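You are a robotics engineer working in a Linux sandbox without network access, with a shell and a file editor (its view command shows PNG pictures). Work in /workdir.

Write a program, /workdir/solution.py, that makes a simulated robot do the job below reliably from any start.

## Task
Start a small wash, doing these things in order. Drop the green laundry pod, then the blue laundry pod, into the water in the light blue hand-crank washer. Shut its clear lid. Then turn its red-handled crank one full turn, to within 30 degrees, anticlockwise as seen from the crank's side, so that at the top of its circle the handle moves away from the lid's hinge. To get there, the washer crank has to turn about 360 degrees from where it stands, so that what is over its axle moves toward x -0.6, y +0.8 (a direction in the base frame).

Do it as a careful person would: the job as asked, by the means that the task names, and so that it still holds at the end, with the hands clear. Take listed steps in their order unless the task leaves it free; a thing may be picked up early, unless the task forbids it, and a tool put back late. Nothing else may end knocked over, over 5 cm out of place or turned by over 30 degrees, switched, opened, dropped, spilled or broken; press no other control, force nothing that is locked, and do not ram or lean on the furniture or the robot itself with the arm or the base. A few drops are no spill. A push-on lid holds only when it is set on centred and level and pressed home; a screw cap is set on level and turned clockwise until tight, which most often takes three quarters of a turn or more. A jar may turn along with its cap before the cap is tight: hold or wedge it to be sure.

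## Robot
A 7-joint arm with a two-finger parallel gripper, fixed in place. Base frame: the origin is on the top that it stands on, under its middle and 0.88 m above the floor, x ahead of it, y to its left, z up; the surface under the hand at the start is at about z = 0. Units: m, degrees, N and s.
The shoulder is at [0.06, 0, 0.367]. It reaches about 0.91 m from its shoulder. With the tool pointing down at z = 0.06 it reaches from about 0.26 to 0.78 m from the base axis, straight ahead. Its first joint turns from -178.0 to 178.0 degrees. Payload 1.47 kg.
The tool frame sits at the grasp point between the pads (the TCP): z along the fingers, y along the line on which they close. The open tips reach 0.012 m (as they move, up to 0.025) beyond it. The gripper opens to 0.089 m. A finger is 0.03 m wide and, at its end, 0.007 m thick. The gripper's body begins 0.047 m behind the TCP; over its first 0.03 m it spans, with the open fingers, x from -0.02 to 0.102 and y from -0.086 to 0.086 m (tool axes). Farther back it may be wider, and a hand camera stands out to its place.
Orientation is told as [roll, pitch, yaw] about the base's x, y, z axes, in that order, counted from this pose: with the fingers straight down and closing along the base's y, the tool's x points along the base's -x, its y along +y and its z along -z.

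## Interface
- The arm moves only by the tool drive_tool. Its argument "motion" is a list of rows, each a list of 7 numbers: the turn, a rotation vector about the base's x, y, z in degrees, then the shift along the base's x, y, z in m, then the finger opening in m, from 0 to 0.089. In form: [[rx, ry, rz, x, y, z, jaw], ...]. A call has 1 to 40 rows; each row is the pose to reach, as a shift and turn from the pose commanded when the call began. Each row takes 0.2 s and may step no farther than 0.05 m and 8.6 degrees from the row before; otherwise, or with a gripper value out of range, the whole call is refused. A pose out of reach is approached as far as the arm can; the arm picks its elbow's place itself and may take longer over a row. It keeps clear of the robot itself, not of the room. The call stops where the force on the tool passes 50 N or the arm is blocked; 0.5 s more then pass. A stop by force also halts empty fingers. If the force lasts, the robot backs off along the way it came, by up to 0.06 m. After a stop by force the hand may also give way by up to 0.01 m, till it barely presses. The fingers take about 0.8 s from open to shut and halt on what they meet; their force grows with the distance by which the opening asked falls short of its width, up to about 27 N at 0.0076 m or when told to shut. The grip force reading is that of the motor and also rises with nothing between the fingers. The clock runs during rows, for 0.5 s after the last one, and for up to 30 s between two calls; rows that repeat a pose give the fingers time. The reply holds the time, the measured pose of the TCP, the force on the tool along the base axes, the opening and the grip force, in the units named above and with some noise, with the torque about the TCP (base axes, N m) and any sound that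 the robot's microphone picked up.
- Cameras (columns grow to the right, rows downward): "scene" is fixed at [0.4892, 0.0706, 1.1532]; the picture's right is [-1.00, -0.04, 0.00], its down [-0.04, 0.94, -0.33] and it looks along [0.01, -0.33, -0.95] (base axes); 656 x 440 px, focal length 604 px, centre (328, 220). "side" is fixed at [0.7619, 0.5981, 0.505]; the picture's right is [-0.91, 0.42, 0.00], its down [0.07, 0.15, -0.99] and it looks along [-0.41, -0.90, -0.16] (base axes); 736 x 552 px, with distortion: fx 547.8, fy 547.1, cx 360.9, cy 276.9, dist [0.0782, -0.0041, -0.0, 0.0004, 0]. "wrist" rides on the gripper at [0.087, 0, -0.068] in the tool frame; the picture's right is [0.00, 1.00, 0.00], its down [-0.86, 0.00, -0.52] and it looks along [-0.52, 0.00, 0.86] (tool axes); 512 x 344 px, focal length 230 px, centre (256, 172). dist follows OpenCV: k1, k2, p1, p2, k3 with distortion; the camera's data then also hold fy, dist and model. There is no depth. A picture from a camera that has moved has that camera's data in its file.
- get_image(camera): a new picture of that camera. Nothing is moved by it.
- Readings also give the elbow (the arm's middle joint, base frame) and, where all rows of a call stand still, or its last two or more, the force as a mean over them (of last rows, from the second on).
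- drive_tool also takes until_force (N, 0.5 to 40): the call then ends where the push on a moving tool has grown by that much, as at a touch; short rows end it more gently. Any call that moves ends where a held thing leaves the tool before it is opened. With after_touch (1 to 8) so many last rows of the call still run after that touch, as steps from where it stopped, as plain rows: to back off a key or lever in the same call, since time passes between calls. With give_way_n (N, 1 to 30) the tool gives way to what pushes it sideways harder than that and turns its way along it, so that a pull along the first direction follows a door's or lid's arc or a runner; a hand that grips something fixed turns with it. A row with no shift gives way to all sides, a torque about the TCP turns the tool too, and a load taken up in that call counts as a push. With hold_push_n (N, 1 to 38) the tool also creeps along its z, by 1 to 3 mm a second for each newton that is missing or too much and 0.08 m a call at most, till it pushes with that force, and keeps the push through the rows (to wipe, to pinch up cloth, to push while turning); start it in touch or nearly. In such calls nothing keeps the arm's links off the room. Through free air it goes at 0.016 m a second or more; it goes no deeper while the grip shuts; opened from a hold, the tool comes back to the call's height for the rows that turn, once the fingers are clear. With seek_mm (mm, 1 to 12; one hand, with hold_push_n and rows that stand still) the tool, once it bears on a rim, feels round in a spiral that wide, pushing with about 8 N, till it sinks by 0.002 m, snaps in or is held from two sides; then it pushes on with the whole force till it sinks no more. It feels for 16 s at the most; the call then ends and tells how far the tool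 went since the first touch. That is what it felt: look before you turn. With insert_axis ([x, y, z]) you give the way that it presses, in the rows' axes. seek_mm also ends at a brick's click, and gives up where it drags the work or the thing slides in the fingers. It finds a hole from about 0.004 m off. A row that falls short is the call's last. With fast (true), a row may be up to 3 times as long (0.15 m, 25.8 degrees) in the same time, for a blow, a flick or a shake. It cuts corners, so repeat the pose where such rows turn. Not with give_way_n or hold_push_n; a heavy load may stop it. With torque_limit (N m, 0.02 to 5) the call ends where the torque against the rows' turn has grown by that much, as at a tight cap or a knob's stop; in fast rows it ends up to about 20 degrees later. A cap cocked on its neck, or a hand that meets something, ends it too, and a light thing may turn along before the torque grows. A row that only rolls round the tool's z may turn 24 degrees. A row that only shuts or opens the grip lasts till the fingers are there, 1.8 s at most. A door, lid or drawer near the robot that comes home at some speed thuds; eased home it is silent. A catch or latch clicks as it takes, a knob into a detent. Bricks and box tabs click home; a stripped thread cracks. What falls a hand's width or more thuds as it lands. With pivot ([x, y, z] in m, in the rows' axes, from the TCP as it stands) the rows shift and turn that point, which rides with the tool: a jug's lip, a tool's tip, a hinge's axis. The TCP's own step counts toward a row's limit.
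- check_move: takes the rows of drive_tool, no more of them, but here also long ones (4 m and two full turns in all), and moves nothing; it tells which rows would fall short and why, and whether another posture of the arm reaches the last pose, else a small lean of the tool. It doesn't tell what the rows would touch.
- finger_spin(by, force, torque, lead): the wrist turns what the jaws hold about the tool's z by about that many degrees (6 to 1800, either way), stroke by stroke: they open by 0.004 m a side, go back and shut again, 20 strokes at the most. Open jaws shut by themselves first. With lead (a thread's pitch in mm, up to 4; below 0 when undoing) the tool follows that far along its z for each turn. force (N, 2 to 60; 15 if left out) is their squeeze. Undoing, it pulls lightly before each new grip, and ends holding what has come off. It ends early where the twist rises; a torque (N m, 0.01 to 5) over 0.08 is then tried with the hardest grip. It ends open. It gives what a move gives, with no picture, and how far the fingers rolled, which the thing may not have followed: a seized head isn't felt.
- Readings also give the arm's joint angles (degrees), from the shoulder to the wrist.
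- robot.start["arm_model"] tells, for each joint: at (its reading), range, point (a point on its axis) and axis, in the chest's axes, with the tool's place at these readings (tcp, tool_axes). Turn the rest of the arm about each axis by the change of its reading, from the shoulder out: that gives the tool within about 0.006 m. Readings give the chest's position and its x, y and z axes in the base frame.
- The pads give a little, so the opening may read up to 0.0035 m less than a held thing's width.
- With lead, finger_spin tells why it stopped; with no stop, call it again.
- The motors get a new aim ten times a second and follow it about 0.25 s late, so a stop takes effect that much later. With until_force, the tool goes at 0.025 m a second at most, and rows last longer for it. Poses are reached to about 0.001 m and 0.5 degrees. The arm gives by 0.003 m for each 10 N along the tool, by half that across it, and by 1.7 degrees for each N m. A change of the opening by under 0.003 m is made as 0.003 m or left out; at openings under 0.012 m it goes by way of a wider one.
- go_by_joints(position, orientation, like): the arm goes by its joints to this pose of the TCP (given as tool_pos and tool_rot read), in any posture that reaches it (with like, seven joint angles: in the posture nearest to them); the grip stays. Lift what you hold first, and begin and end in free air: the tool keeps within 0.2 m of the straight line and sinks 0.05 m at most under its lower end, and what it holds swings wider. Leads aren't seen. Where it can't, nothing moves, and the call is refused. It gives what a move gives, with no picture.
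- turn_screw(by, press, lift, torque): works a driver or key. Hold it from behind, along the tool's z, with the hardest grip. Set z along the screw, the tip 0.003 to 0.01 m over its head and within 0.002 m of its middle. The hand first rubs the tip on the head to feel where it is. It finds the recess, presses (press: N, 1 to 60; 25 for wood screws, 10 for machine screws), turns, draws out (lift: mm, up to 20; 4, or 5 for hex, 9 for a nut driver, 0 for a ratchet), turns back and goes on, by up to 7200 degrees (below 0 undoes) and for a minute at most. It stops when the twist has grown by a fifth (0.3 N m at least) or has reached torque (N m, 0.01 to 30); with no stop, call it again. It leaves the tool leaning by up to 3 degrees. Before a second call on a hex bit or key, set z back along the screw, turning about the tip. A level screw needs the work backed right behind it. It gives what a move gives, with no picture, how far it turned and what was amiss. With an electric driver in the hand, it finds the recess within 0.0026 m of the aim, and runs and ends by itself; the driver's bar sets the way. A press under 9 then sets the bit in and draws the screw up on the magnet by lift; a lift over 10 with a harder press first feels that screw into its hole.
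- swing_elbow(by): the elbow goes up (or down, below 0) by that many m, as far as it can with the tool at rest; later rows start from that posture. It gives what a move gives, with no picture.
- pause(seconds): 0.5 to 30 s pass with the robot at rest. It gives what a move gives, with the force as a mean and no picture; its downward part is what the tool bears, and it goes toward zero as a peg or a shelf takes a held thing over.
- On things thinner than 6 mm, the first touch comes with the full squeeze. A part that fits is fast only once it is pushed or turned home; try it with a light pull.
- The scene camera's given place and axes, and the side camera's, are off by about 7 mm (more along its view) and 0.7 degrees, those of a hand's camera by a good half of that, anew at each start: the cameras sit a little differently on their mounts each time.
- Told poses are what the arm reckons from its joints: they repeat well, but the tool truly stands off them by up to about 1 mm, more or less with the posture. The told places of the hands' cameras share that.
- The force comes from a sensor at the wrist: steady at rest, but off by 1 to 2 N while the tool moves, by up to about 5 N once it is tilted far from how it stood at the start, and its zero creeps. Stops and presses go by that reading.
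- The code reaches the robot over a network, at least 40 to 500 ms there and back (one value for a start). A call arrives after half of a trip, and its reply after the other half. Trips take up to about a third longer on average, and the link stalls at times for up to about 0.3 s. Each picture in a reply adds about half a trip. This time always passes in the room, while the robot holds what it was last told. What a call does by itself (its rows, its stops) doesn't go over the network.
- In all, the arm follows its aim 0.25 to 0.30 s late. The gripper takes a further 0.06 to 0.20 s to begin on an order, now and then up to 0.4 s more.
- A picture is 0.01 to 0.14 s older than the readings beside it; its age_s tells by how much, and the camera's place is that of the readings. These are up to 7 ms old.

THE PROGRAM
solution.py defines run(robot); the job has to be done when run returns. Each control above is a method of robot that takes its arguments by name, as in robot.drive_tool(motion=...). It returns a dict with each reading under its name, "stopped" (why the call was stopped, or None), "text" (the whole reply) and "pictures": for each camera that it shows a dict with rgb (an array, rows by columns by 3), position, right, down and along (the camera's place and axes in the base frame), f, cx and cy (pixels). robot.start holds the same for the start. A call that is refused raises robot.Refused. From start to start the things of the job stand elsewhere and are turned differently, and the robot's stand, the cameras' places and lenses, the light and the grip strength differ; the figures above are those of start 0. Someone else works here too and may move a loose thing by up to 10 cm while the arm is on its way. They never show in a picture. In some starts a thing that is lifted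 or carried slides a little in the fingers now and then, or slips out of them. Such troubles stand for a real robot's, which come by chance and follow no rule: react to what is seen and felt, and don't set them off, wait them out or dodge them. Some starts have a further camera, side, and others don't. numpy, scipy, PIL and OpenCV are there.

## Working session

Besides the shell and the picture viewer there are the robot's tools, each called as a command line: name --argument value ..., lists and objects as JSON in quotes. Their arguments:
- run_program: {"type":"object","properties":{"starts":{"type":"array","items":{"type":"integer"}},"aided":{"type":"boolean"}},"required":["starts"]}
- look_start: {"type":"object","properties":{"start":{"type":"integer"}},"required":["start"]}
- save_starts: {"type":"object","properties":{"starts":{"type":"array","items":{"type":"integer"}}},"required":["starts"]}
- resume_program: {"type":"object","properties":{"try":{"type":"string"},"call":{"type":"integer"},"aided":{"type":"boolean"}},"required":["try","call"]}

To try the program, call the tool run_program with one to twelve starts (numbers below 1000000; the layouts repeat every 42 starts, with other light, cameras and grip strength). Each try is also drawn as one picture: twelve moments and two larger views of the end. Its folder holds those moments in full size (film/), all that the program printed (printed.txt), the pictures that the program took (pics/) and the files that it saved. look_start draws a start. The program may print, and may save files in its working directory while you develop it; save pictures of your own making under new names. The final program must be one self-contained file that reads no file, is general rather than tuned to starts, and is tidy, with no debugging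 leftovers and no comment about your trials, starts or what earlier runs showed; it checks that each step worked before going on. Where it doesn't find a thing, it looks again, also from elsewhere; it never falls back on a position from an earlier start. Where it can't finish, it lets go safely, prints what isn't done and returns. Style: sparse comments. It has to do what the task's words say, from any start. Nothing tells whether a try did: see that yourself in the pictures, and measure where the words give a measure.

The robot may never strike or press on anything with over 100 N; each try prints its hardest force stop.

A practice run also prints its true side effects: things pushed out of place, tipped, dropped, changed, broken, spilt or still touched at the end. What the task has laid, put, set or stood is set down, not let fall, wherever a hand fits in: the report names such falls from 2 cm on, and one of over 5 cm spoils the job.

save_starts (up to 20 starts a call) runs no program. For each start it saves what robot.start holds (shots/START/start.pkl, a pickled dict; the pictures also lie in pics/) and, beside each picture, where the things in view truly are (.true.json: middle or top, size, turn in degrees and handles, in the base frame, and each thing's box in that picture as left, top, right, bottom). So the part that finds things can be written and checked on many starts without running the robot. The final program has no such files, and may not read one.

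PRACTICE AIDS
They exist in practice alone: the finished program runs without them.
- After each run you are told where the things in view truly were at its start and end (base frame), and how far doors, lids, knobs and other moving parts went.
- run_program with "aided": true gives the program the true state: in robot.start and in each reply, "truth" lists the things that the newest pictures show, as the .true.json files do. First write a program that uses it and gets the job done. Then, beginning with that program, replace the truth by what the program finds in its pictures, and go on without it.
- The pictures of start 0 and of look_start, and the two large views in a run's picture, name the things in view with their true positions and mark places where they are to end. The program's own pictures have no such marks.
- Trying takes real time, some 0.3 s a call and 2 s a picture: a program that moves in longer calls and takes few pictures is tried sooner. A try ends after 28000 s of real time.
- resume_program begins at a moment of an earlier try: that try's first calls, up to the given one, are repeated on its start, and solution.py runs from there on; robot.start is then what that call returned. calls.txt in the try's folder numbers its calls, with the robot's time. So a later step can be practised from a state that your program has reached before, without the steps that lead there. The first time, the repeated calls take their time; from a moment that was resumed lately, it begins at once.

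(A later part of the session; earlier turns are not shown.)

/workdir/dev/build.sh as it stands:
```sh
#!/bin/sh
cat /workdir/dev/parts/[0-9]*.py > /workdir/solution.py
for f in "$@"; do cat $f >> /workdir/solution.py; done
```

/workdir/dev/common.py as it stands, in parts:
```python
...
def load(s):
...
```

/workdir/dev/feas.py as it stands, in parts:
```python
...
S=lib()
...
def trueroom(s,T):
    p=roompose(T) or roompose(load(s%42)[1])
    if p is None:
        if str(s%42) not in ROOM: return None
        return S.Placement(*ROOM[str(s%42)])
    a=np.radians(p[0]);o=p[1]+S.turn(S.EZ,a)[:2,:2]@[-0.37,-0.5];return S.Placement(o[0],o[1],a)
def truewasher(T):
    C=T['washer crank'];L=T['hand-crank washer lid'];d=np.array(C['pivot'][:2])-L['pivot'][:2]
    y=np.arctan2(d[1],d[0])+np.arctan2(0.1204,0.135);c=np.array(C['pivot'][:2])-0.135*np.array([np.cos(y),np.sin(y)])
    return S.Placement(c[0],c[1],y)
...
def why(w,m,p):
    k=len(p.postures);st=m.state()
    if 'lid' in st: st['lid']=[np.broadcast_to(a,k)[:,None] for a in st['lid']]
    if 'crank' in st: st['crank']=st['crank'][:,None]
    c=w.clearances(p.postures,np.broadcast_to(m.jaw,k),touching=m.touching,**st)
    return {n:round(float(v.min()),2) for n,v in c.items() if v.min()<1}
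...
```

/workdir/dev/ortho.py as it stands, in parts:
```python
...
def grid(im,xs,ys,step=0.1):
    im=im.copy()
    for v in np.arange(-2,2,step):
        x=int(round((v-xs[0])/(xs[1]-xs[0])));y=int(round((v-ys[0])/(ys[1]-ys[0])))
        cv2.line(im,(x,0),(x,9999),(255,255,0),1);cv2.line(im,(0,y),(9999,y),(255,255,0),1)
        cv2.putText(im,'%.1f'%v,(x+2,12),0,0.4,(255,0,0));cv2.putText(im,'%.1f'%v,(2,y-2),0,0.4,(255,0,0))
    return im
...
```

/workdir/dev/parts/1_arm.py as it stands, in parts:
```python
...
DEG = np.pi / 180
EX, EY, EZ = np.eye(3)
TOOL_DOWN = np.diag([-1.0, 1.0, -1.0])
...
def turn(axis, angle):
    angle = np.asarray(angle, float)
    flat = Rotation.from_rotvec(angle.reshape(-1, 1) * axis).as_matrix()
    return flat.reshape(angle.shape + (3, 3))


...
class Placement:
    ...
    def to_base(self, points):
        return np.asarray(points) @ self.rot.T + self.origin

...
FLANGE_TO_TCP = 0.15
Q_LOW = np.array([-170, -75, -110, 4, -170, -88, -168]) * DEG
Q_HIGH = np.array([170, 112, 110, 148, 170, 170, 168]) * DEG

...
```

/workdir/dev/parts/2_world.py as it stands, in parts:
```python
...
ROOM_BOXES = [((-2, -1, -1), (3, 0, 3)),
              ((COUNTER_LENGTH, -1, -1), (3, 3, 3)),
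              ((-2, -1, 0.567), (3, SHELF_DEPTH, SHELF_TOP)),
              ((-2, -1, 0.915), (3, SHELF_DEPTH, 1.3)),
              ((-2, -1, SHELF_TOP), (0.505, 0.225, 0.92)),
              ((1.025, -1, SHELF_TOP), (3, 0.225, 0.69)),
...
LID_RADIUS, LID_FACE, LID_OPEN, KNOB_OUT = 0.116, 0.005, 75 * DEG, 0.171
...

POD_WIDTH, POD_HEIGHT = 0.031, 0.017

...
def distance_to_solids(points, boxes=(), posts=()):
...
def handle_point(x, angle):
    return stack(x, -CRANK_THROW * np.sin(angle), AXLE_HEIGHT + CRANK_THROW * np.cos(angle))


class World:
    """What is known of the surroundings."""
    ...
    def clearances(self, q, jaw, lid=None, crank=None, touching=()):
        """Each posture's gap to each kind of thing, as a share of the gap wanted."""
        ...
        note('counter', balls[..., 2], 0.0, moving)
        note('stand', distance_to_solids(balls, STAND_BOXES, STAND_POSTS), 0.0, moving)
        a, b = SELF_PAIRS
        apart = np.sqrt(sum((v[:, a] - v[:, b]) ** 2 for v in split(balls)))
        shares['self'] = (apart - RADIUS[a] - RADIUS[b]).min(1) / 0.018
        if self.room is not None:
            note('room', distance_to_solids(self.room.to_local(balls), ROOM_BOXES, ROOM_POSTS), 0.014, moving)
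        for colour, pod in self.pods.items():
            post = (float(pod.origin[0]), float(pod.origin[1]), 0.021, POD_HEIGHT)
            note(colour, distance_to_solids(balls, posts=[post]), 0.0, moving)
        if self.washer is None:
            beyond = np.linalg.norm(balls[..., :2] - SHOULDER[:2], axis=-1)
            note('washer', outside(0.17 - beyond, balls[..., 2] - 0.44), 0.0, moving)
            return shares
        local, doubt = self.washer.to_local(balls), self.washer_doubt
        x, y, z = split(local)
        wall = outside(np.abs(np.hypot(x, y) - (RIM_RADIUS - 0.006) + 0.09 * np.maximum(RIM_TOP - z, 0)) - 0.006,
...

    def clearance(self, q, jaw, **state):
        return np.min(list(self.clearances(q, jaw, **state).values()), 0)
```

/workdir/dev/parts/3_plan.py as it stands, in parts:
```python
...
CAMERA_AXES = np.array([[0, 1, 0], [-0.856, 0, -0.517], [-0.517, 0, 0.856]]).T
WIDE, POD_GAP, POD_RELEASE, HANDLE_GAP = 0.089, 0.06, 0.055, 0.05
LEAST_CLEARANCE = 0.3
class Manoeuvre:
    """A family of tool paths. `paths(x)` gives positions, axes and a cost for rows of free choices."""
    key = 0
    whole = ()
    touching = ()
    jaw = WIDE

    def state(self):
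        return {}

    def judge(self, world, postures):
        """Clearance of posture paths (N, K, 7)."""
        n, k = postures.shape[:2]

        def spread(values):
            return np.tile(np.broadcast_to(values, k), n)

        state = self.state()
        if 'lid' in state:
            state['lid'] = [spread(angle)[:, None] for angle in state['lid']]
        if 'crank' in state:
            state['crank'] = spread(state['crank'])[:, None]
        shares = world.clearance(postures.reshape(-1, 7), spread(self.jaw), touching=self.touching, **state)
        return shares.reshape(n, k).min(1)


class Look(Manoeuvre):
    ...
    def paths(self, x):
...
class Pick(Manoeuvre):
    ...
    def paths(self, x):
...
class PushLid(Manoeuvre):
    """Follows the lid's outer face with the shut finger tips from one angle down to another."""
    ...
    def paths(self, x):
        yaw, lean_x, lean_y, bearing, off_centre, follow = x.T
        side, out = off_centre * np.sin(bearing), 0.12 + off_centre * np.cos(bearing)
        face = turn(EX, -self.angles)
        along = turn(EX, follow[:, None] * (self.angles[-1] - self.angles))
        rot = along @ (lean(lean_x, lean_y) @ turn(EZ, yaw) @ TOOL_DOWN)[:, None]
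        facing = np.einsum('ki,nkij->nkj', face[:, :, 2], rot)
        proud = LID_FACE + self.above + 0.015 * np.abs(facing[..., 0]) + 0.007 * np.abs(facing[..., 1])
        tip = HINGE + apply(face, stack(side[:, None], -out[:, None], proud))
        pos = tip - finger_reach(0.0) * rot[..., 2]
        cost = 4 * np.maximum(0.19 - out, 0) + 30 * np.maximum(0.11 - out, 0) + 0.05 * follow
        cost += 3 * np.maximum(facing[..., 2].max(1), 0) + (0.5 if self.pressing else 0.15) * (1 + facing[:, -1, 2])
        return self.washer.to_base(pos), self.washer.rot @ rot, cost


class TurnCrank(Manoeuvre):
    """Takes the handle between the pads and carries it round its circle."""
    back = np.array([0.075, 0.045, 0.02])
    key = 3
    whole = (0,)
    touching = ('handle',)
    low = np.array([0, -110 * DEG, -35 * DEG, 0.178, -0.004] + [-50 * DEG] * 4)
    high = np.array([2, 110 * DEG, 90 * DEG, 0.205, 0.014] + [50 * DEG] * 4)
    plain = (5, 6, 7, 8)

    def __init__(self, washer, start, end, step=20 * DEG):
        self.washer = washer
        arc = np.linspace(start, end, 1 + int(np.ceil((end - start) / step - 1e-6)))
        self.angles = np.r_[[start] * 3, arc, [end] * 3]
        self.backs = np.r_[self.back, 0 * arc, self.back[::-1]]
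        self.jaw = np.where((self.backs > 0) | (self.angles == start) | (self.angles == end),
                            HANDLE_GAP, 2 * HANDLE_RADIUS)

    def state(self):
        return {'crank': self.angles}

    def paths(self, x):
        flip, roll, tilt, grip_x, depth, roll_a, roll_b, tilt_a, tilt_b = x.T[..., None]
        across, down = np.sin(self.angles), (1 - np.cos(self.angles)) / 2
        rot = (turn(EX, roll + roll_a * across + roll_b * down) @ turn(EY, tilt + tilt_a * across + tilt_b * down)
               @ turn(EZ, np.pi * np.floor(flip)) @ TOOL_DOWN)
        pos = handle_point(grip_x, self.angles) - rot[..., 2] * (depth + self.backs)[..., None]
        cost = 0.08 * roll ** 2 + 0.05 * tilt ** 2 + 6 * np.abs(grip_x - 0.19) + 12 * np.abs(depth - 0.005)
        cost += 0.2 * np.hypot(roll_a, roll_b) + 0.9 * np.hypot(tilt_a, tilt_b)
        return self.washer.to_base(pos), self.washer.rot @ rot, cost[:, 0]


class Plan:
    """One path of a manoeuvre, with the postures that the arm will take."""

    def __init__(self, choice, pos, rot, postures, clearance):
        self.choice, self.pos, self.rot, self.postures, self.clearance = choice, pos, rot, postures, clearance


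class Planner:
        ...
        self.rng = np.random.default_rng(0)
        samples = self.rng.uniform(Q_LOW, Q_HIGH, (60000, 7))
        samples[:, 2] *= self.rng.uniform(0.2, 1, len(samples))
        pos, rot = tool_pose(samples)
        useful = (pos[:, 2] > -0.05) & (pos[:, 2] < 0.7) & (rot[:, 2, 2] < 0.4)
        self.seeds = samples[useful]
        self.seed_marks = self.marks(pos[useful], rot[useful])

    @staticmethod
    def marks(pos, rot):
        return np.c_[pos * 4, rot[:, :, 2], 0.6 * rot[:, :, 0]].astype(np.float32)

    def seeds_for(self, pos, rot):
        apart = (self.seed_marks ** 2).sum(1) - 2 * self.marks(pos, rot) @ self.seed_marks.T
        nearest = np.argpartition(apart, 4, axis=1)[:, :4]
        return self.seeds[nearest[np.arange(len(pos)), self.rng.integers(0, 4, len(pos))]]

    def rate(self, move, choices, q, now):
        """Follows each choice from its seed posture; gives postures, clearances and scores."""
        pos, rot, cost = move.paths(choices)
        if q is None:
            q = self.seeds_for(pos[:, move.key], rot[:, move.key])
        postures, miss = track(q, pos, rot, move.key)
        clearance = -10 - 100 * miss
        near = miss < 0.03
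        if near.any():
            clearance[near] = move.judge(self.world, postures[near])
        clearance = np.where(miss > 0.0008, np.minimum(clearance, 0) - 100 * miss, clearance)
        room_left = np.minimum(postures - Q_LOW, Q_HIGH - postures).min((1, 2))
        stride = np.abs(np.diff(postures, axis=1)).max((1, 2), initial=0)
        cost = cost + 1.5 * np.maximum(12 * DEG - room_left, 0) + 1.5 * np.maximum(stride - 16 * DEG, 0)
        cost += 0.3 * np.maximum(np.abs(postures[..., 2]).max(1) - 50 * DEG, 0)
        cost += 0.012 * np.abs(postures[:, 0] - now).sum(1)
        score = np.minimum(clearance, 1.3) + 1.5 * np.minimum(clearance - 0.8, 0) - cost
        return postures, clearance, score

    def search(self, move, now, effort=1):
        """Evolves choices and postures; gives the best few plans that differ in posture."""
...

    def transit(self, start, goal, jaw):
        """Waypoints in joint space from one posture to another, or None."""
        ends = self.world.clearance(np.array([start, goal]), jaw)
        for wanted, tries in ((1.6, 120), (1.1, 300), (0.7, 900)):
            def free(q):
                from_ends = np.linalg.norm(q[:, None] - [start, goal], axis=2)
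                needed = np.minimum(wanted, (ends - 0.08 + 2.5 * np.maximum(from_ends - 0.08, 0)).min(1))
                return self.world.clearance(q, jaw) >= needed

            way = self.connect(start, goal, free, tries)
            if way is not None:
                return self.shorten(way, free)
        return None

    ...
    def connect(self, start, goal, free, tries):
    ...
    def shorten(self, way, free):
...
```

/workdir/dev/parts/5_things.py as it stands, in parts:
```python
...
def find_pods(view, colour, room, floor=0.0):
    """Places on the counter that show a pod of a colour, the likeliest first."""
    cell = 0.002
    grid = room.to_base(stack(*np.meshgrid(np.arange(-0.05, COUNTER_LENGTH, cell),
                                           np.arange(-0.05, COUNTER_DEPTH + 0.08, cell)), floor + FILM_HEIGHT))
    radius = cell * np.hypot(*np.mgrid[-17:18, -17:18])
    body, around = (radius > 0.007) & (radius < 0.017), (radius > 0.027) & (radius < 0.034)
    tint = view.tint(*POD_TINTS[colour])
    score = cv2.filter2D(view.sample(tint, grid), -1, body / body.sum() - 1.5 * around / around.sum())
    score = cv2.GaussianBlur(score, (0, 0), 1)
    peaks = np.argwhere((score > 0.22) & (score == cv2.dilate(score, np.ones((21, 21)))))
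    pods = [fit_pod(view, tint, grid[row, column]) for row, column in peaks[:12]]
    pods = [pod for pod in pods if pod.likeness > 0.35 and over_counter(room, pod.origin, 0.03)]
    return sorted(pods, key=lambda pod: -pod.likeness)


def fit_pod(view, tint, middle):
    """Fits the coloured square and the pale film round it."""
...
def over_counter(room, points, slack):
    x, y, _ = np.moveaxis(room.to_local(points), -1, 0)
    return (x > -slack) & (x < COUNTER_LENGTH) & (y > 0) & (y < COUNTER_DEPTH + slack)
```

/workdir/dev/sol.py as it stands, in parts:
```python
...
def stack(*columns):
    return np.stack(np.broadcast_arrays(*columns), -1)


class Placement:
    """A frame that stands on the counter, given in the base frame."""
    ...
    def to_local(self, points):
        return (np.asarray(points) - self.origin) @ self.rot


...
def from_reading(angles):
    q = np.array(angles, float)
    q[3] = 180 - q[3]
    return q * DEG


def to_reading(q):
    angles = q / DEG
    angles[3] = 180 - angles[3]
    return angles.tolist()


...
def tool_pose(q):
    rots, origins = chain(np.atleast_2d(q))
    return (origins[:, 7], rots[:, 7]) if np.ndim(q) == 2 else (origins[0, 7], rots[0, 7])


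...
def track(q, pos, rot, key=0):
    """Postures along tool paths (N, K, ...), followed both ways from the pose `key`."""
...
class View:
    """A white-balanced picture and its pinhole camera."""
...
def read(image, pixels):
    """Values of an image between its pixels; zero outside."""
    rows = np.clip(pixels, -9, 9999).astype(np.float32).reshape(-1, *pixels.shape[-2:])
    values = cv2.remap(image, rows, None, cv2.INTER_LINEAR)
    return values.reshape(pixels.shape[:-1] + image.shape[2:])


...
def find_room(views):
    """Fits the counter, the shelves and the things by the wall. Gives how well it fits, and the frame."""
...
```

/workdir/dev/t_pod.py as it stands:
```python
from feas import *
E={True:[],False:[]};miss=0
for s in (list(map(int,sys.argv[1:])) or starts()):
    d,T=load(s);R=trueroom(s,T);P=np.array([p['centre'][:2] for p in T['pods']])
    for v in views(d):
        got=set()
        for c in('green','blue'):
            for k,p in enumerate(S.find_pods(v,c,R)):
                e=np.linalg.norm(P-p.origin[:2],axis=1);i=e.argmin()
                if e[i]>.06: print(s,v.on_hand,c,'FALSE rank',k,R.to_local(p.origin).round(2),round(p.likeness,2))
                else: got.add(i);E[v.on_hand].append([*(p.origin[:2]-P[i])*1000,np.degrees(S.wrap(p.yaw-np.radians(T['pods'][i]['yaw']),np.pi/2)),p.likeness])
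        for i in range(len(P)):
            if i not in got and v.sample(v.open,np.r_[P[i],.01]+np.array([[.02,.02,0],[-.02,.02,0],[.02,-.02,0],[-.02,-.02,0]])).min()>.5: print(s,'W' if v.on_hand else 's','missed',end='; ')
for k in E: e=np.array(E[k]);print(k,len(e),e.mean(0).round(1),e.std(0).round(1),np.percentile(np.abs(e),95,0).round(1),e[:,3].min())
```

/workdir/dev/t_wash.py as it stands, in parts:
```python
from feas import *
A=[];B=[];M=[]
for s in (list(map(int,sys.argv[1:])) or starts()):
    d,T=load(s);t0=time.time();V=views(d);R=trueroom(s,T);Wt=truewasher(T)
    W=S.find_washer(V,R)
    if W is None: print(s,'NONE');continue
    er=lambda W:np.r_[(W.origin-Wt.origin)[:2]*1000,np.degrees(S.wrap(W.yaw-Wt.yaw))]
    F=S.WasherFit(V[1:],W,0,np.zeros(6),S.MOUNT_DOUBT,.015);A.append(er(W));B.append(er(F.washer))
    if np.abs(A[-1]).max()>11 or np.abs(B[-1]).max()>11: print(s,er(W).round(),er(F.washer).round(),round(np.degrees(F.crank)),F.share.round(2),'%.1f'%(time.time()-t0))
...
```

```bash
cd /workdir/dev
python - <<'E'
p='parts/5_things.py';s=open(p).read()
s=s.replace("""    pods = [fit_pod(view, tint, grid[row, column]) for row, column in peaks[:12]]
    pods = [pod for pod in pods if pod.likeness > 0.35 and over_counter(room, pod.origin, 0.03)]
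    return sorted(pods, key=lambda pod: -pod.likeness)
""","""    places = [grid[row, column] for row, column in peaks]
    pods = [fit_pod(view, tint, place) for place in places if over_counter(room, place, 0.03)
            and distance_to_solids(room.to_local(np.linspace(place, view.eye, 200)), ROOM_BOXES).min() > -0.01]
    return sorted((pod for pod in pods if pod.likeness > 0.35), key=lambda pod: -pod.likeness)
""")
open(p,'w').write(s)
p='parts/3_plan.py';s=open(p).read()
a=s.index("    def transit(");b=s.index("    @staticmethod\n    def line")
s=s[:a]+'''    def way_out(self, q, jaw):
        """A short straight move of the tool that gains room from everything near."""
        pos, rot = tool_pose(q)
        shift = self.rng.normal(size=(400, 1, 3)) * self.rng.uniform(0.01, 0.05, (400, 1, 1))
        spin = self.rng.normal(size=(400, 1, 3)) * self.rng.uniform(0, 8 * DEG, (400, 1, 1))
        share = np.linspace(0, 1, 7)[:, None]
        pos, rot = pos + shift * share, Rotation.from_rotvec((spin * share).reshape(-1, 3)).as_matrix() @ rot
        rot = rot.reshape(400, 7, 3, 3)
        postures, miss = track(np.tile(q, (400, 1)), pos, rot)
        gaps = np.minimum(self.world.gaps(postures.reshape(-1, 7), jaw), 1.4).reshape(400, 7, -1)
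        loss = np.maximum(gaps[:, :1] - gaps, 0).max(1).sum(1)
        score = gaps[:, 1:].mean(1).sum(1) - 3 * loss - 300 * miss - np.abs(postures[:, -1] - q).max(1)
        best = np.argmax(score)
        return pos[best], rot[best]

    def transit(self, start, goal, jaw):
        """Waypoints in joint space from one posture to another, or None."""
        ends = self.world.gaps(np.array([start, goal]), jaw)
        for wanted, tries in ((1.6, 120), (1.1, 300), (0.7, 900)):
            def free(q):
                from_ends = np.linalg.norm(q[:, None] - [start, goal], axis=2)[..., None]
                needed = np.minimum(wanted, (ends - 0.08 + 2.5 * np.maximum(from_ends - 0.08, 0)).min(1))
                return (self.world.gaps(q, jaw) >= needed).all(1)

            way = self.connect(start, goal, free, tries)
            if way is not None:
                return self.shorten(way, free)
        return None

'''+s[b:]
open(p,'w').write(s)
p='parts/2_world.py';s=open(p).read()
s=s.replace("""    def clearance(self, q, jaw, **state):
        return np.min(list(self.clearances(q, jaw, **state).values()), 0)
""","""    def gaps(self, q, jaw, **state):
        return np.stack(list(self.clearances(q, jaw, **state).values()), 1)

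    def clearance(self, q, jaw, **state):
        return self.gaps(q, jaw, **state).min(1)
""")
open(p,'w').write(s)
E
cat > parts/6_move.py <<'E'
# ---------------------------------------------------------------- moving

class Arm:
    """The robot, with the pose that it was last told to hold."""

    def __init__(self, robot, world):
        self.robot, self.world, self.planner = robot, world, Planner(world)
        self.jaw = min(WIDE, robot.start['opening'])
        self.clicks = 0
        self.note(robot.start)

    def note(self, reply, aim=None):
        self.reply = reply
        self.q = from_reading(reply['joint angles'])
        self.opening, self.force = reply['opening'], np.array(reply['wrist_force'])
        self.clicks += 'click' in reply['text']
        self.pos = np.array(reply['tool_pos'])
        self.rot = Rotation.from_euler('xyz', reply['tool_rot'], degrees=True).as_matrix() @ TOOL_DOWN
        if aim is not None and not reply['stopped']:
            self.pos, self.rot = aim
        return reply['stopped']

    def view(self, camera):
        picture = self.robot.get_image(camera=camera)['pictures'][camera]
        return View(picture, camera == 'wrist', self.q, self.opening)

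    def wait(self, seconds):
        self.note(self.robot.pause(seconds=seconds), (self.pos, self.rot))

    def drive(self, poses, **guards):
        """One row for each pose. Gives the reason if the arm stopped short."""
        for first in range(0, len(poses), 40):
            part = poses[first:first + 40]
            rows = [[*Rotation.from_matrix(rot @ self.rot.T).as_rotvec(degrees=True), *(pos - self.pos), self.jaw]
                    for pos, rot in part]
            if self.note(self.robot.drive_tool(motion=np.array(rows).tolist(), **guards), part[-1]):
                return self.reply['stopped']
        return None

    def follow(self, places, rots, speed=0.1, **guards):
        """Goes straight from pose to pose."""
        poses, (pos, rot) = [], (self.pos, self.rot)
        for next_pos, next_rot in zip(places, rots):
            spin = Rotation.from_matrix(next_rot @ rot.T).as_rotvec()
            count = int(np.ceil(max(np.linalg.norm(next_pos - pos) / (0.2 * speed), np.linalg.norm(spin) / (5 * DEG), 1)))
            poses += [(pos + (next_pos - pos) * share, Rotation.from_rotvec(spin * share).as_matrix() @ rot)
                      for share in np.arange(1, count + 1) / count]
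            pos, rot = next_pos, next_rot
        return self.drive(poses, **guards)

    def grip(self, jaw):
        self.jaw = jaw
        return self.drive([(self.pos, self.rot)] * 2)

    def gain_room(self):
        for _ in range(4):
            before = self.world.clearance(self.q[None], self.jaw)[0]
            if before > 0.9:
                return
            self.follow(*self.planner.way_out(self.q, self.jaw), until_force=8)
            if self.world.clearance(self.q[None], self.jaw)[0] < before + 0.05:
                return

    def by_joints(self, goal, like):
        pos, rot = tool_pose(goal)
        angles = Rotation.from_matrix(rot @ TOOL_DOWN).as_euler('xyz', degrees=True)
        try:
            reply = self.robot.go_by_joints(position=pos.tolist(), orientation=angles.tolist(), like=to_reading(like))
        except self.robot.Refused:
            return 'refused'
        return self.note(reply, (pos, rot))

    def travel(self, goal):
        """Goes to a posture round all that is known. Gives the reason if it did not get there."""
        way = self.planner.transit(self.q, goal, self.jaw)
        if way is None:
            return 'no way'
        drift = np.zeros(7)
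        for a, b in zip(way, way[1:]):
            count = int(np.ceil((np.abs(b - a) / DEG / [30, 25, 30, 25, 50, 40, 90]).max() + 1e-6))
            for stage in np.linspace(a, b, count + 1)[1:]:
                stopped = self.by_joints(stage, stage - drift)
                if stopped:
                    return stopped
                drift = drift + self.q - stage
        return None
E
cat > dbg_tail.py <<'E'


import pickle, time
def _true(robot):
    T={t['name']:t for t in robot.start['truth']}
    C=T['washer crank'];L=T['hand-crank washer lid'];d=np.array(C['pivot'][:2])-L['pivot'][:2]
    y=np.arctan2(d[1],d[0])+np.arctan2(0.1204,0.135);c=np.array(C['pivot'][:2])-0.135*np.array([np.cos(y),np.sin(y)])
    return Placement(c[0],c[1],y)
def _show(a,tag):
    r=a.reply;T={t['name']:t for t in r.get('truth',[])}
    print(tag,r['t'],r['stopped'],'F',r['wrist_force'],r['ft_torque'],r['opening'],r['grip_force'],[T[n]['now'] for n in('hand-crank washer lid','washer crank') if n in T],T.get('washer crank',{}).get('pivot'),'click' in r['text'])
_bj=Arm.by_joints
def bj(self,goal,like):
    s=_bj(self,goal,like);print('   go',s,np.round(to_reading(goal)).astype(int),'dev',np.round((self.q-goal)/DEG).astype(int),'comp %.0f'%(np.abs(like-goal).max()/DEG),'cl %.2f'%self.world.clearance(self.q[None],self.jaw)[0]);return s
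Arm.by_joints=bj
E
cat > e1.py <<'E'
def run(robot):
    w=World();a=Arm(robot,w)
    V=[View(robot.start['pictures'][c],c=='wrist',a.q,a.opening) for c in('scene','wrist')]
    w.room=find_room(V)[1];w.washer=_true(robot);w.washer_doubt=.003
    a.gain_room();a.grip(0.0)
    p=a.planner.search(PushLid(w.washer,LID_OPEN,45*DEG),a.q)[0];print(p.clearance,p.choice.round(2))
    print(a.travel(p.postures[0]));a.follow(p.pos,p.rot,.05,until_force=8);_show(a,'nudged');a.wait(2);_show(a,'wait')
    w.lid=(0,0);a.grip(HANDLE_GAP)
    m=TurnCrank(w.washer,0,2*np.pi,10*DEG);p=a.planner.search(TurnCrank(w.washer,0,2*np.pi),a.q)[0];print(p.clearance,p.choice.round(2))
    pos,rot,_=(x[0] for x in m.paths(p.choice[None]))
    print(a.travel(p.postures[0]));a.view('wrist');a.follow(pos[:4],rot[:4],until_force=8);_show(a,'in');a.view('wrist')
    a.grip(0.019);_show(a,'grip');a.view('wrist')
    for k in range(12):
        a.follow(pos[4+3*k:7+3*k],rot[4+3*k:7+3*k],.05);_show(a,'c%d'%(30*k+30))
        if k in(1,2,4,8):
            a.grip(.06);a.wait(1);_show(a,' open');a.view('wrist');a.grip(.019);_show(a,' shut')
    a.grip(HANDLE_GAP);a.follow(pos[-3:],rot[-3:]);a.wait(3);a.view('wrist');_show(a,'end')
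E
./build.sh dbg_tail.py e1.py
```

```text
(no output)
```

run_program --starts '[3]' --aided true

```text
start 3: the program ran to its end; ended at 140 s after 62 calls; force stops 0; side effects: none; picture: runs/011_start3/film.png
truly, at the start (base frame, m): laundry pod middle [0.282, 0.029, 0.009], turned 172.0 degrees; hand-crank washer middle [0.58, -0.231, 0.109], turned 145.0 degrees; laundry pod middle [0.219, -0.059, 0.009], turned -133.0 degrees; hand-crank washer lid middle [0.536, -0.299, 0.333], turned to 74.7 degrees (shut 0.0, open 100.0); washer crank middle [0.453, -0.132, 0.201], turned to -0.0 degrees (shut 0.0, open 360.0); floor cleaner bottle middle [0.09, -0.309, 0.709], turned 172.0 degrees
truly, at the end (base frame, m): laundry pod middle [0.282, 0.029, 0.009], turned 172.0 degrees; hand-crank washer middle [0.576, -0.244, 0.109], turned 146.0 degrees; laundry pod middle [0.219, -0.059, 0.009], turned -133.0 degrees; hand-crank washer lid middle [0.583, -0.237, 0.218], turned to -0.0 degrees (shut 0.0, open 100.0); washer crank middle [0.454, -0.138, 0.2], turned to 12.7 degrees (shut 0.0, open 360.0); detergent dispenser pump middle [0.21, -0.342, 0.22], slid to -0.0 (shut 0.0, open 0.014); detergent dispenser middle [0.21, -0.359, 0.097], turned -180.0 degrees
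truly, parts that move: hand-crank washer lid turns from 0 (shut) to 100 (open) degrees: 74.7 at the start, -0 to 74.7 on the way, -0 at the end; washer crank turns from 0 (shut) to 360 (open) degrees: -0 at the start, -0 to 140.7 on the way, 12.7 at the end; detergent dispenser pump slides from 0 (shut) to 14 (open) mm: -0 at the start, -0 to -0 on the way, -0 at the end; top centre laundry drawer slides from 0 (shut) to 420 (open) mm: 0 at the start, 0 to 0 on the way, 0 at the end
in 69.5 None F [-0.3, 0.3, 0.2] [-0.05, -0.02, -0.03] 0.0505 0.0 [74.7, -0.0] [0.476, -0.148, 0.15] False
grip 73.6 None F [-0.9, 3.6, 0.4] [-0.08, -0.29, -0.15] 0.0235 21.3 [74.6, 0.2] [0.476, -0.148, 0.15] False
c30 76.5 None F [-5.4, -4.0, 1.0] [-0.35, 0.12, 0.06] 0.0235 20.7 [73.4, 24.7] [0.476, -0.148, 0.15] False
c60 79.0 None F [-2.5, -0.2, 2.7] [-0.35, 0.04, -0.22] 0.0232 20.4 [73.0, 51.6] [0.476, -0.148, 0.15] False
 open 83.3 None F [-0.3, 0.5, -0.2] [-0.07, -0.06, -0.05] 0.0597 0.1 [72.9, 51.7] [0.476, -0.148, 0.15] False
 shut 86.4 None F [-0.5, 0.5, 0.0] [-0.17, -0.22, -0.07] 0.0232 21.3 [72.9, 51.7] [0.476, -0.148, 0.15] False
c90 88.8 None F [1.0, 8.9, 6.0] [-0.38, -0.08, -0.28] 0.0229 20.6 [68.0, 77.8] [0.476, -0.149, 0.15] False
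 open 93.2 None F [-0.3, 0.9, 0.0] [-0.12, -0.05, -0.07] 0.0603 0.0 [-0.0, 78.0] [0.476, -0.149, 0.15] False
 shut 96.2 None F [-0.8, 1.1, 0.1] [-0.2, -0.2, -0.14] 0.0229 21.9 [-0.0, 78.0] [0.476, -0.149, 0.15] False
c120 98.4 None F [1.6, 10.3, 1.7] [-0.34, 0.02, 0.32] 0.0229 22.0 [-0.0, 105.3] [0.472, -0.155, 0.15] False
c150 100.6 None F [0.4, 10.4, 0.2] [-0.36, 0.02, 0.44] 0.0252 21.0 [-0.0, 128.4] [0.465, -0.167, 0.15] False
 open 104.8 None F [-0.4, 0.5, 0.2] [-0.07, -0.04, -0.05] 0.06 0.0 [-0.0, 128.6] [0.465, -0.167, 0.15] False
 shut 107.9 None F [-0.6, 0.5, 0.0] [-0.08, -0.53, 0.31] 0.0244 21.1 [-0.0, 128.5] [0.465, -0.167, 0.15] False
c180 110.1 None F [1.6, 8.8, -1.0] [-0.39, -0.21, 0.79] 0.0267 21.1 [-0.0, 140.7] [0.455, -0.186, 0.15] False
c210 112.3 None F [0.6, 8.3, -3.8] [-0.18, -0.36, 0.83] 0.0304 21.8 [-0.0, 132.6] [0.439, -0.219, 0.15] False
c240 114.6 None F [-1.9, 8.3, -5.4] [-0.03, -0.71, 0.78] 0.0339 21.8 [-0.0, 110.9] [0.431, -0.25, 0.15] False
c270 116.8 None F [-1.1, 9.1, -3.7] [0.08, -0.68, 0.57] 0.036 21.5 [-0.0, 84.1] [0.429, -0.26, 0.15] False
 open 121.0 None F [0.0, 0.5, 0.1] [-0.06, 0.0, -0.03] 0.0597 0.0 [-0.0, 84.1] [0.429, -0.26, 0.15] False
 shut 123.5 None F [-2.2, -0.8, 0.0] [-0.06, -0.4, 0.64] 0.0351 21.8 [-0.0, 84.1] [0.429, -0.26, 0.15] False
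c300 125.7 None F [-2.1, -2.3, -6.7] [0.0, -0.36, 0.38] 0.0328 21.6 [-0.0, 50.6] [0.434, -0.247, 0.15] False
c330 127.9 None F [-3.2, -0.9, -13.0] [-0.1, -0.31, 0.19] 0.0273 16.1 [-0.0, 21.6] [0.45, -0.202, 0.15] False
c360 130.7 None F [0.3, 0.3, -21.6] [0.06, -0.17, 0.19] 0.0235 18.3 [-0.0, 10.0] [0.471, -0.164, 0.154] False
end 138.6 None F [-0.2, 0.5, -0.2] [-0.06, -0.05, -0.05] 0.0499 0.1 [-0.0, 12.7] [0.471, -0.163, 0.15] False
```

```bash
cd /workdir; head -32 runs/011_start3/printed.txt | cut -c1-220; grep -n click runs/011_start3/*.txt | head -5; tail -5 runs/011_start3/calls.txt | cut -c1-200
```

```text
1.303010718524456 [ 0.42 -1.18  0.93  0.55  0.07  0.44]
   go None [  38    0   -6   94   -8   99 -133] dev [ 5  0 -5  0  0  0  0] comp 0 cl 2.23
   go None [  13   18   16  104   -5   74 -127] dev [-5  1  5  0 -2  0  1] comp 5 cl 2.23
   go None [ -11   35   37  113   -2   50 -122] dev [0 0 0 0 0 0 0] comp 2 cl 2.23
   go None [ -36   52   59  122    1   26 -117] dev [0 0 0 0 0 0 0] comp 2 cl 2.08
   go None [ -61   70   81  132    4    2 -112] dev [ 0  0  0  0 -1  1  1] comp 2 cl 1.15
   go None [ -89   70   86  141   15   10 -102] dev [ 0  0  0  0 -1  0  1] comp 3 cl 0.86
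   go None [-117   71   91  151   26   17  -91] dev [0 0 0 0 0 0 0] comp 3 cl 0.83
   go None [-146   72   97  160   36   25  -81] dev [0 0 0 0 1 0 0] comp 3 cl 0.95
   go the arm was blocked (forearm on something outside); the commanded pose is now the measured one [-153   95   95  152   30   22  -77] dev [ 12 -44  -9  -2  26  24 -10] comp 3 cl 0.43
the arm was blocked (forearm on something outside); the commanded pose is now the measured one
nudged 31.7 stopped in row 4: the arm was blocked (forearm on something outside); the commanded pose is now the measured one F [-1.6, 1.0, -0.5] [0.04, -0.08, -0.25] 0.0 15.8 [74.7, -0.0] [0.476, -0.148, 0.15] False
wait 34.7 None F [-1.6, 0.8, -0.6] [0.04, -0.08, -0.24] 0.0 15.6 [74.7, -0.0] [0.476, -0.148, 0.15] False
0.9711747765541078 [ 1.28 -0.48  0.3   0.19  0.01 -0.02  0.    0.    0.  ]
   go None [-148   64   93  151   63   57  -79] dev [ 0  1  0  0 -1  0  0] comp 0 cl 1.00
   go None [-139   70   93  151   68   69  -79] dev [0 0 0 0 0 0 0] comp 1 cl 0.85
   go None [-114   75   86  152   75   89  -87] dev [0 0 0 0 0 1 0] comp 0 cl 1.39
   go None [-89  80  79 152  83 109 -94] dev [0 0 0 0 0 0 0] comp 0 cl 0.73
   go None [-64  63  60 145  65  89 -48] dev [ 1 -1  0  0  0  1  0] comp 0 cl 0.78
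   go None [-38  45  41 137  47  69  -1] dev [ 1  0 -1  0  1  0 -1] comp 1 cl 0.95
   go None [-13  28  22 130  29  49  45] dev [-2  0  1  0 -1  0  0] comp 1 cl 2.23
   go None [-23  12  15 149  35  50  94] dev [ 2  0 -2  0  1  0 -1] comp 1 cl 0.70
   go None [-33  -5   8 168  42  51 143] dev [ 6  0 -6  0 -1  0  1] comp 2 cl 2.23
   go None [-34 -19   5 164  42  47 150] dev [-5  0  5  0  1  1 -1] comp 7 cl 2.23
   go None [-36 -34   2 159  42  43 156] dev [-1  0  1  0  0  0  0] comp 2 cl 1.15
None
in 69.5 None F [-0.3, 0.3, 0.2] [-0.05, -0.02, -0.03] 0.0505 0.0 [74.7, -0.0] [0.476, -0.148, 0.15] False
grip 73.6 None F [-0.9, 3.6, 0.4] [-0.08, -0.29, -0.15] 0.0235 21.3 [74.6, 0.2] [0.476, -0.148, 0.15] False
c30 76.5 None F [-5.4, -4.0, 1.0] [-0.35, 0.12, 0.06] 0.0235 20.7 [73.4, 24.7] [0.476, -0.148, 0.15] False
c60 79.0 None F [-2.5, -0.2, 2.7] [-0.35, 0.04, -0.22] 0.0232 20.4 [73.0, 51.6] [0.476, -0.148, 0.15] False
 open 83.3 None F [-0.3, 0.5, -0.2] [-0.07, -0.06, -0.05] 0.0597 0.1 [72.9, 51.7] [0.476, -0.148, 0.15] False
 shut 86.4 None F [-0.5, 0.5, 0.0] [-0.17, -0.22, -0.07] 0.0232 21.3 [72.9, 51.7] [0.476, -0.148, 0.15] False
58 130.7 s drive_tool
59 132.5 s drive_tool
60 134.7 s drive_tool
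61 138.6 s pause
62 139.1 s get_image
```

View /workdir/runs/011_start3/film.png

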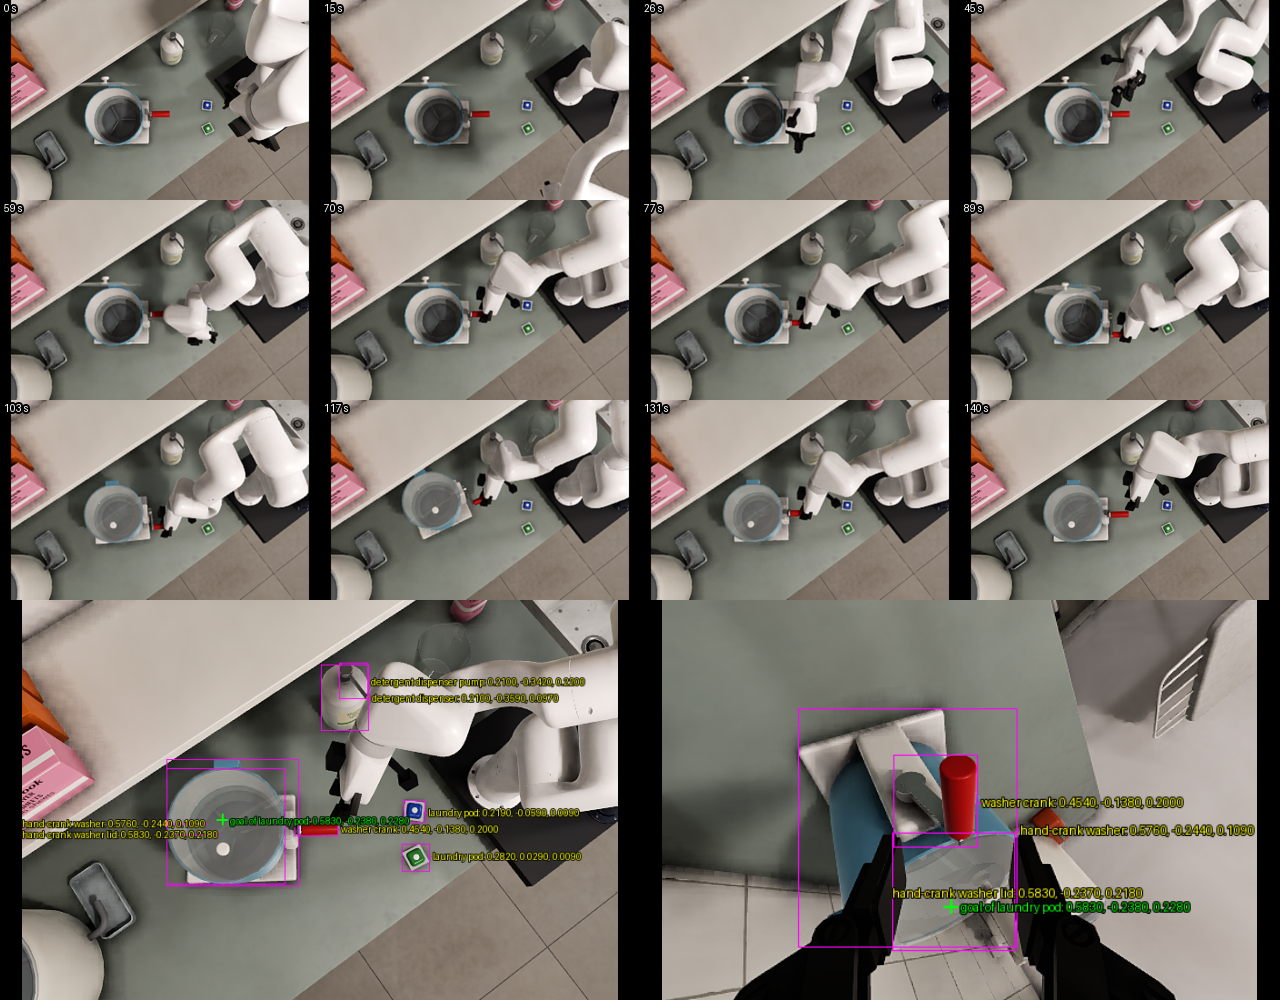

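```bash
cd /workdir/dev
python - <<'E'
p='parts/1_arm.py';s=open(p).read()
s=s.replace("Q_LOW = np.array([-170, -75, -110, 4, -170, -88, -168]) * DEG\nQ_HIGH = np.array([170, 112, 110, 148, 170, 170, 168]) * DEG",
"Q_LOW = np.array([-170, -75, -88, 5, -170, -88, -168]) * DEG\nQ_HIGH = np.array([170, 95, 88, 150, 170, 170, 168]) * DEG\nEASY_LOW = np.array([-150, -60, -45, 17, -100, -60, -156]) * DEG\nEASY_HIGH = np.array([150, 65, 45, 135, 100, 150, 156]) * DEG")
open(p,'w').write(s)
p='parts/3_plan.py';s=open(p).read()
a=s.index("class TurnCrank");b=s.index("class Plan:")
s=s[:a]+'''class TurnCrank(Manoeuvre):
    """Turns the crank in strokes. The handle does not spin, so the hand rolls with it and rolls back between grips."""
    back = np.array([0.075, 0.045, 0.02])
    key = 3
    whole = (0,)
    touching = ('handle',)
    low = np.array([0, -110 * DEG, -50 * DEG, 0.172, -0.002] + [-40 * DEG] * 4)
    high = np.array([2, 110 * DEG, 90 * DEG, 0.21, 0.016] + [40 * DEG] * 4)
    plain = (5, 6, 7, 8)

    def __init__(self, washer, start, end, stroke):
        self.washer, self.start, self.end = washer, start, end
        self.strokes = int(np.ceil((end - start) / stroke - 0.01))
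        marks = np.linspace(start, end, self.strokes + 1)
        angles = np.linspace(marks[:-1], marks[1:], 3).T
        self.angles = np.pad(angles.ravel(), 3, 'edge')
        self.middles = np.pad(np.repeat(angles[:, 1], 3), 3, 'edge')
        self.backs = np.r_[self.back, np.zeros(angles.size), self.back[::-1]]
        self.jaw = np.where(self.backs > 0, HANDLE_GAP, HANDLE_LOOSE)

    def state(self):
        return {'crank': self.angles}

    def paths(self, x):
        flip, roll, tilt, grip_x, depth, roll_a, roll_b, tilt_a, tilt_b = x.T[..., None]
        from_middle = self.middles - (self.start + self.end) / 2
        odd, even = np.sin(from_middle), 1 - np.cos(from_middle)
        rot = (turn(EX, roll + roll_a * odd + roll_b * even + self.angles - self.middles)
               @ turn(EY, tilt + tilt_a * odd + tilt_b * even) @ turn(EZ, np.pi * np.floor(flip)) @ TOOL_DOWN)
        pos = handle_point(grip_x, self.angles) - rot[..., 2] * (depth + self.backs)[..., None]
        cost = 0.08 * roll ** 2 + 0.05 * tilt ** 2 + 6 * np.abs(grip_x - 0.19) + 12 * np.abs(depth - 0.007)
        cost += 0.15 * np.hypot(roll_a, roll_b) + 0.3 * np.hypot(tilt_a, tilt_b)
        return self.washer.to_base(pos), self.washer.rot @ rot, cost[:, 0]


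'''+s[b:]
s=s.replace("WIDE, POD_GAP, POD_RELEASE, HANDLE_GAP = 0.089, 0.06, 0.055, 0.05","WIDE, POD_GAP, POD_RELEASE, HANDLE_GAP, HANDLE_LOOSE = 0.089, 0.062, 0.055, 0.05, 0.036")
a=s.index("        room_left = np.minimum(postures");b=s.index("        score = np.minimum(clearance, 1.3)")
s=s[:a]+'''        strain = np.maximum(np.maximum(EASY_LOW - postures, postures - EASY_HIGH), 0).max(1).sum(1)
        stride = np.abs(np.diff(postures, axis=1)).max((1, 2), initial=0)
        cost = cost + 0.9 * strain + 1.0 * np.maximum(stride - move.stride, 0)
        cost += 0.03 * np.abs(postures[:, 0] - now) @ [1, 1, 1, 1, 0.7, 0.7, 0.4]
'''+s[b:]
s=s.replace("    touching = ()\n    jaw = WIDE\n","    touching = ()\n    jaw = WIDE\n    stride = 18 * DEG\n",1)
s=s.replace("    plain = (5, 6, 7, 8)\n","    plain = (5, 6, 7, 8)\n    stride = 45 * DEG\n")
s=s.replace("cost = 4 * np.maximum(0.19 - out, 0) + 30 * np.maximum(0.11 - out, 0) + 0.05 * follow","cost = (4 if self.pressing else 1.5) * np.maximum(0.19 - out, 0) + 20 * np.maximum(0.1 - out, 0) + 0.05 * follow")
open(p,'w').write(s)
p='parts/2_world.py';s=open(p).read()
s=s.replace("POD_WIDTH, POD_HEIGHT = 0.031, 0.017","POD_WIDTH, POD_HEIGHT = 0.033, 0.017").replace("float(pod.origin[1]), 0.021, POD_HEIGHT)","float(pod.origin[1]), 0.023, POD_HEIGHT)")
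open(p,'w').write(s)
E
cat > feas2.py <<'E'
from feas import *
D=S.DEG
for s in map(int,sys.argv[1:]):
    d,T=load(s);w=S.World();w.room=trueroom(s,T);w.washer=truewasher(T);w.washer_doubt=0.002;P=S.Planner(w);q=S.from_reading(d['joint angles']);t0=time.time()
    m=S.PushLid(w.washer,S.LID_OPEN,55*D);p=P.search(m,q)[0];out=f'{s} nudge {p.clearance:.1f} {np.round(S.to_reading(p.postures[2])).astype(int)}'
    w.lid=(0,0);m=S.TurnCrank(w.washer,0,360*D,30*D);p=P.search(m,q)[0];out+=f' crank {p.clearance:.1f} {np.round(S.to_reading(p.postures[20])).astype(int)}'
    if p.clearance<.7: out+=str(why(w,m,p))
    print(out,'t%.0f'%(time.time()-t0),flush=True)
E
export OMP_NUM_THREADS=1; L=$(seq 0 40 | grep -vxE '6|8|28'); python feas2.py $(echo "$L" | awk 'NR%2') > o1.txt & python feas2.py $(echo "$L" | awk 'NR%2==0') > o2.txt; wait; cat o1.txt o2.txt | sort -n | sed 's/  */ /g'
```

```text
0 nudge 0.7 [ 16 33 -40 64 -4 85 -155] crank 0.8 [ 14 39 -55 128 52 46 65] t44
1 nudge 1.8 [-11 -15 0 129 26 35 90] crank 1.3 [ 18 43 10 103 -39 74 -102] t5
2 nudge 1.4 [-44 -7 26 116 30 52 -60] crank 1.3 [ 29 56 1 84 -53 75 121] t3
3 nudge 1.2 [-54 -13 -3 154 107 59 -15] crank 1.3 [ 3 32 1 127 -53 60 -102] t5
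4 nudge 1.4 [-46 -5 40 113 10 55 125] crank 1.3 [ 31 57 7 87 -65 79 -51] t4
5 nudge 0.7 [ 36 30 -37 71 -3 66 6] crank 1.0 [ -8 65 -32 102 131 91 -55] t46
7 nudge 1.7 [-18 -12 17 123 3 42 21] crank 0.8 [ 14 57 12 83 -76 58 11] t7
9 nudge 0.7 [-120 71 84 125 58 24 114] crank 1.2 [ 11 36 -14 145 -115 61 -85] t11
10 nudge 0.7 [ 11 32 -38 68 52 83 146] crank 0.8 [ 1 61 -45 99 102 85 -15] t56
11 nudge 1.4 [ -48 -18 -14 159 83 89 -134] crank 1.3 [ 29 32 7 133 -39 71 -92] t4
12 nudge 1.5 [ 7 15 10 105 -68 95 145] crank -0.8 [-21 75 22 44 -46 52 11]{'room': 0.39, 'washer': -0.84, 'lid': -0.38} t39
13 nudge 0.2 [-56 30 3 72 -7 43 1] crank 0.8 [-65 71 -30 85 130 84 -45] t12
14 nudge 1.5 [ 50 39 -42 76 -27 82 -147] crank 1.0 [-13 82 -40 63 124 88 -40] t42
15 nudge 0.8 [ 11 44 -78 133 130 113 103] crank 1.1 [ 5 43 -4 140 -103 77 -85] t15
16 nudge 1.7 [ -4 17 16 91 -48 69 65] crank -0.8 [ -3 78 -3 39 -19 46 -3]{'washer': -0.79, 'lid': -0.17} t30
17 nudge 1.6 [-45 -6 -22 132 88 31 143] crank 1.0 [ -24 54 -2 95 -87 62 -160] t7
18 nudge 1.4 [-73 7 31 100 -45 68 31] crank 0.8 [-56 73 31 59 -93 68 17] t5
19 nudge 1.4 [ 58 19 -42 91 -29 98 -110] crank 1.2 [ 12 53 2 80 -34 57 -10] t4
20 nudge 1.3 [-51 -18 -4 159 91 69 55] crank 1.3 [ 0 62 33 102 -58 111 -88] t4
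21 nudge 0.8 [ 97 32 -15 64 -27 105 -134] crank 0.2 [106 49 -62 128 45 65 64]{'stand': 0.29, 'room': 0.22, 'washer': 0.22, 'lid': 0.27, 'handle': 0.73} t58
22 nudge 1.6 [ 24 -23 -33 151 -1 -6 -90] crank 1.3 [ 34 56 -2 84 -47 77 113] t4
23 nudge 2.2 [ 36 -4 -25 122 -50 30 -129] crank 0.8 [ 11 65 21 74 -94 59 16] t7
24 nudge 1.8 [-29 -8 17 121 40 44 137] crank 1.3 [ 26 59 8 83 -76 71 1] t5
25 nudge 1.3 [ -40 39 8 74 -66 96 -145] crank 0.5 [-66 73 -36 91 146 88 -53]{'counter': 0.78, 'room': 0.49, 'washer': 0.52, 'lid': 0.56} t44
26 nudge 0.9 [-89 66 49 122 -76 -65 43] crank 1.5 [ 44 57 -30 105 -35 67 -121] t4
27 nudge 1.7 [-36 12 -13 85 -7 110 107] crank 1.3 [-91 37 9 107 15 58 7] t3
29 nudge 1.0 [ 3 29 -25 66 18 83 56] crank 1.4 [ 34 35 -17 133 -85 52 -99] t3
30 nudge 1.0 [-128 66 42 104 -76 -61 72] crank 1.3 [ -26 51 -13 108 -68 68 -108] t4
31 nudge 1.1 [-79 -7 -27 148 98 84 -78] crank 1.4 [-12 60 -5 126 122 -57 92] t3
32 nudge 1.4 [-68 -6 7 109 9 66 -15] crank 1.3 [-15 56 -7 83 -46 69 -35] t3
33 nudge 1.3 [ 2 -33 26 151 11 16 -68] crank 1.2 [ 80 38 -21 116 -23 57 -107] t3
34 nudge 0.7 [ 6 29 -1 69 -32 73 12] crank 0.7 [-11 67 -38 102 137 90 -50] t41
35 nudge 1.6 [ 28 12 -5 96 -46 82 16] crank -1.4 [ -3 75 -10 43 34 51 155]{'washer': -1.44, 'lid': -1.43, 'knob': -0.27} t34
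36 nudge 1.1 [ -3 20 -7 73 12 87 155] crank 0.8 [ -8 42 -24 105 34 46 40] t47
37 nudge 1.2 [ 12 27 -36 72 26 86 43] crank 1.3 [ 46 41 -21 139 -92 59 -89] t4
38 nudge 0.9 [ 11 16 -58 136 119 82 98] crank 1.3 [ 14 28 -7 136 -80 49 -102] t4
39 nudge 1.6 [ 14 -11 -29 133 -31 12 -39] crank 1.0 [ 0 61 18 74 -67 67 -24] t7
40 nudge 1.6 [-21 -28 7 141 -9 31 127] crank 1.3 [ 21 50 16 104 -63 87 116] t4
```

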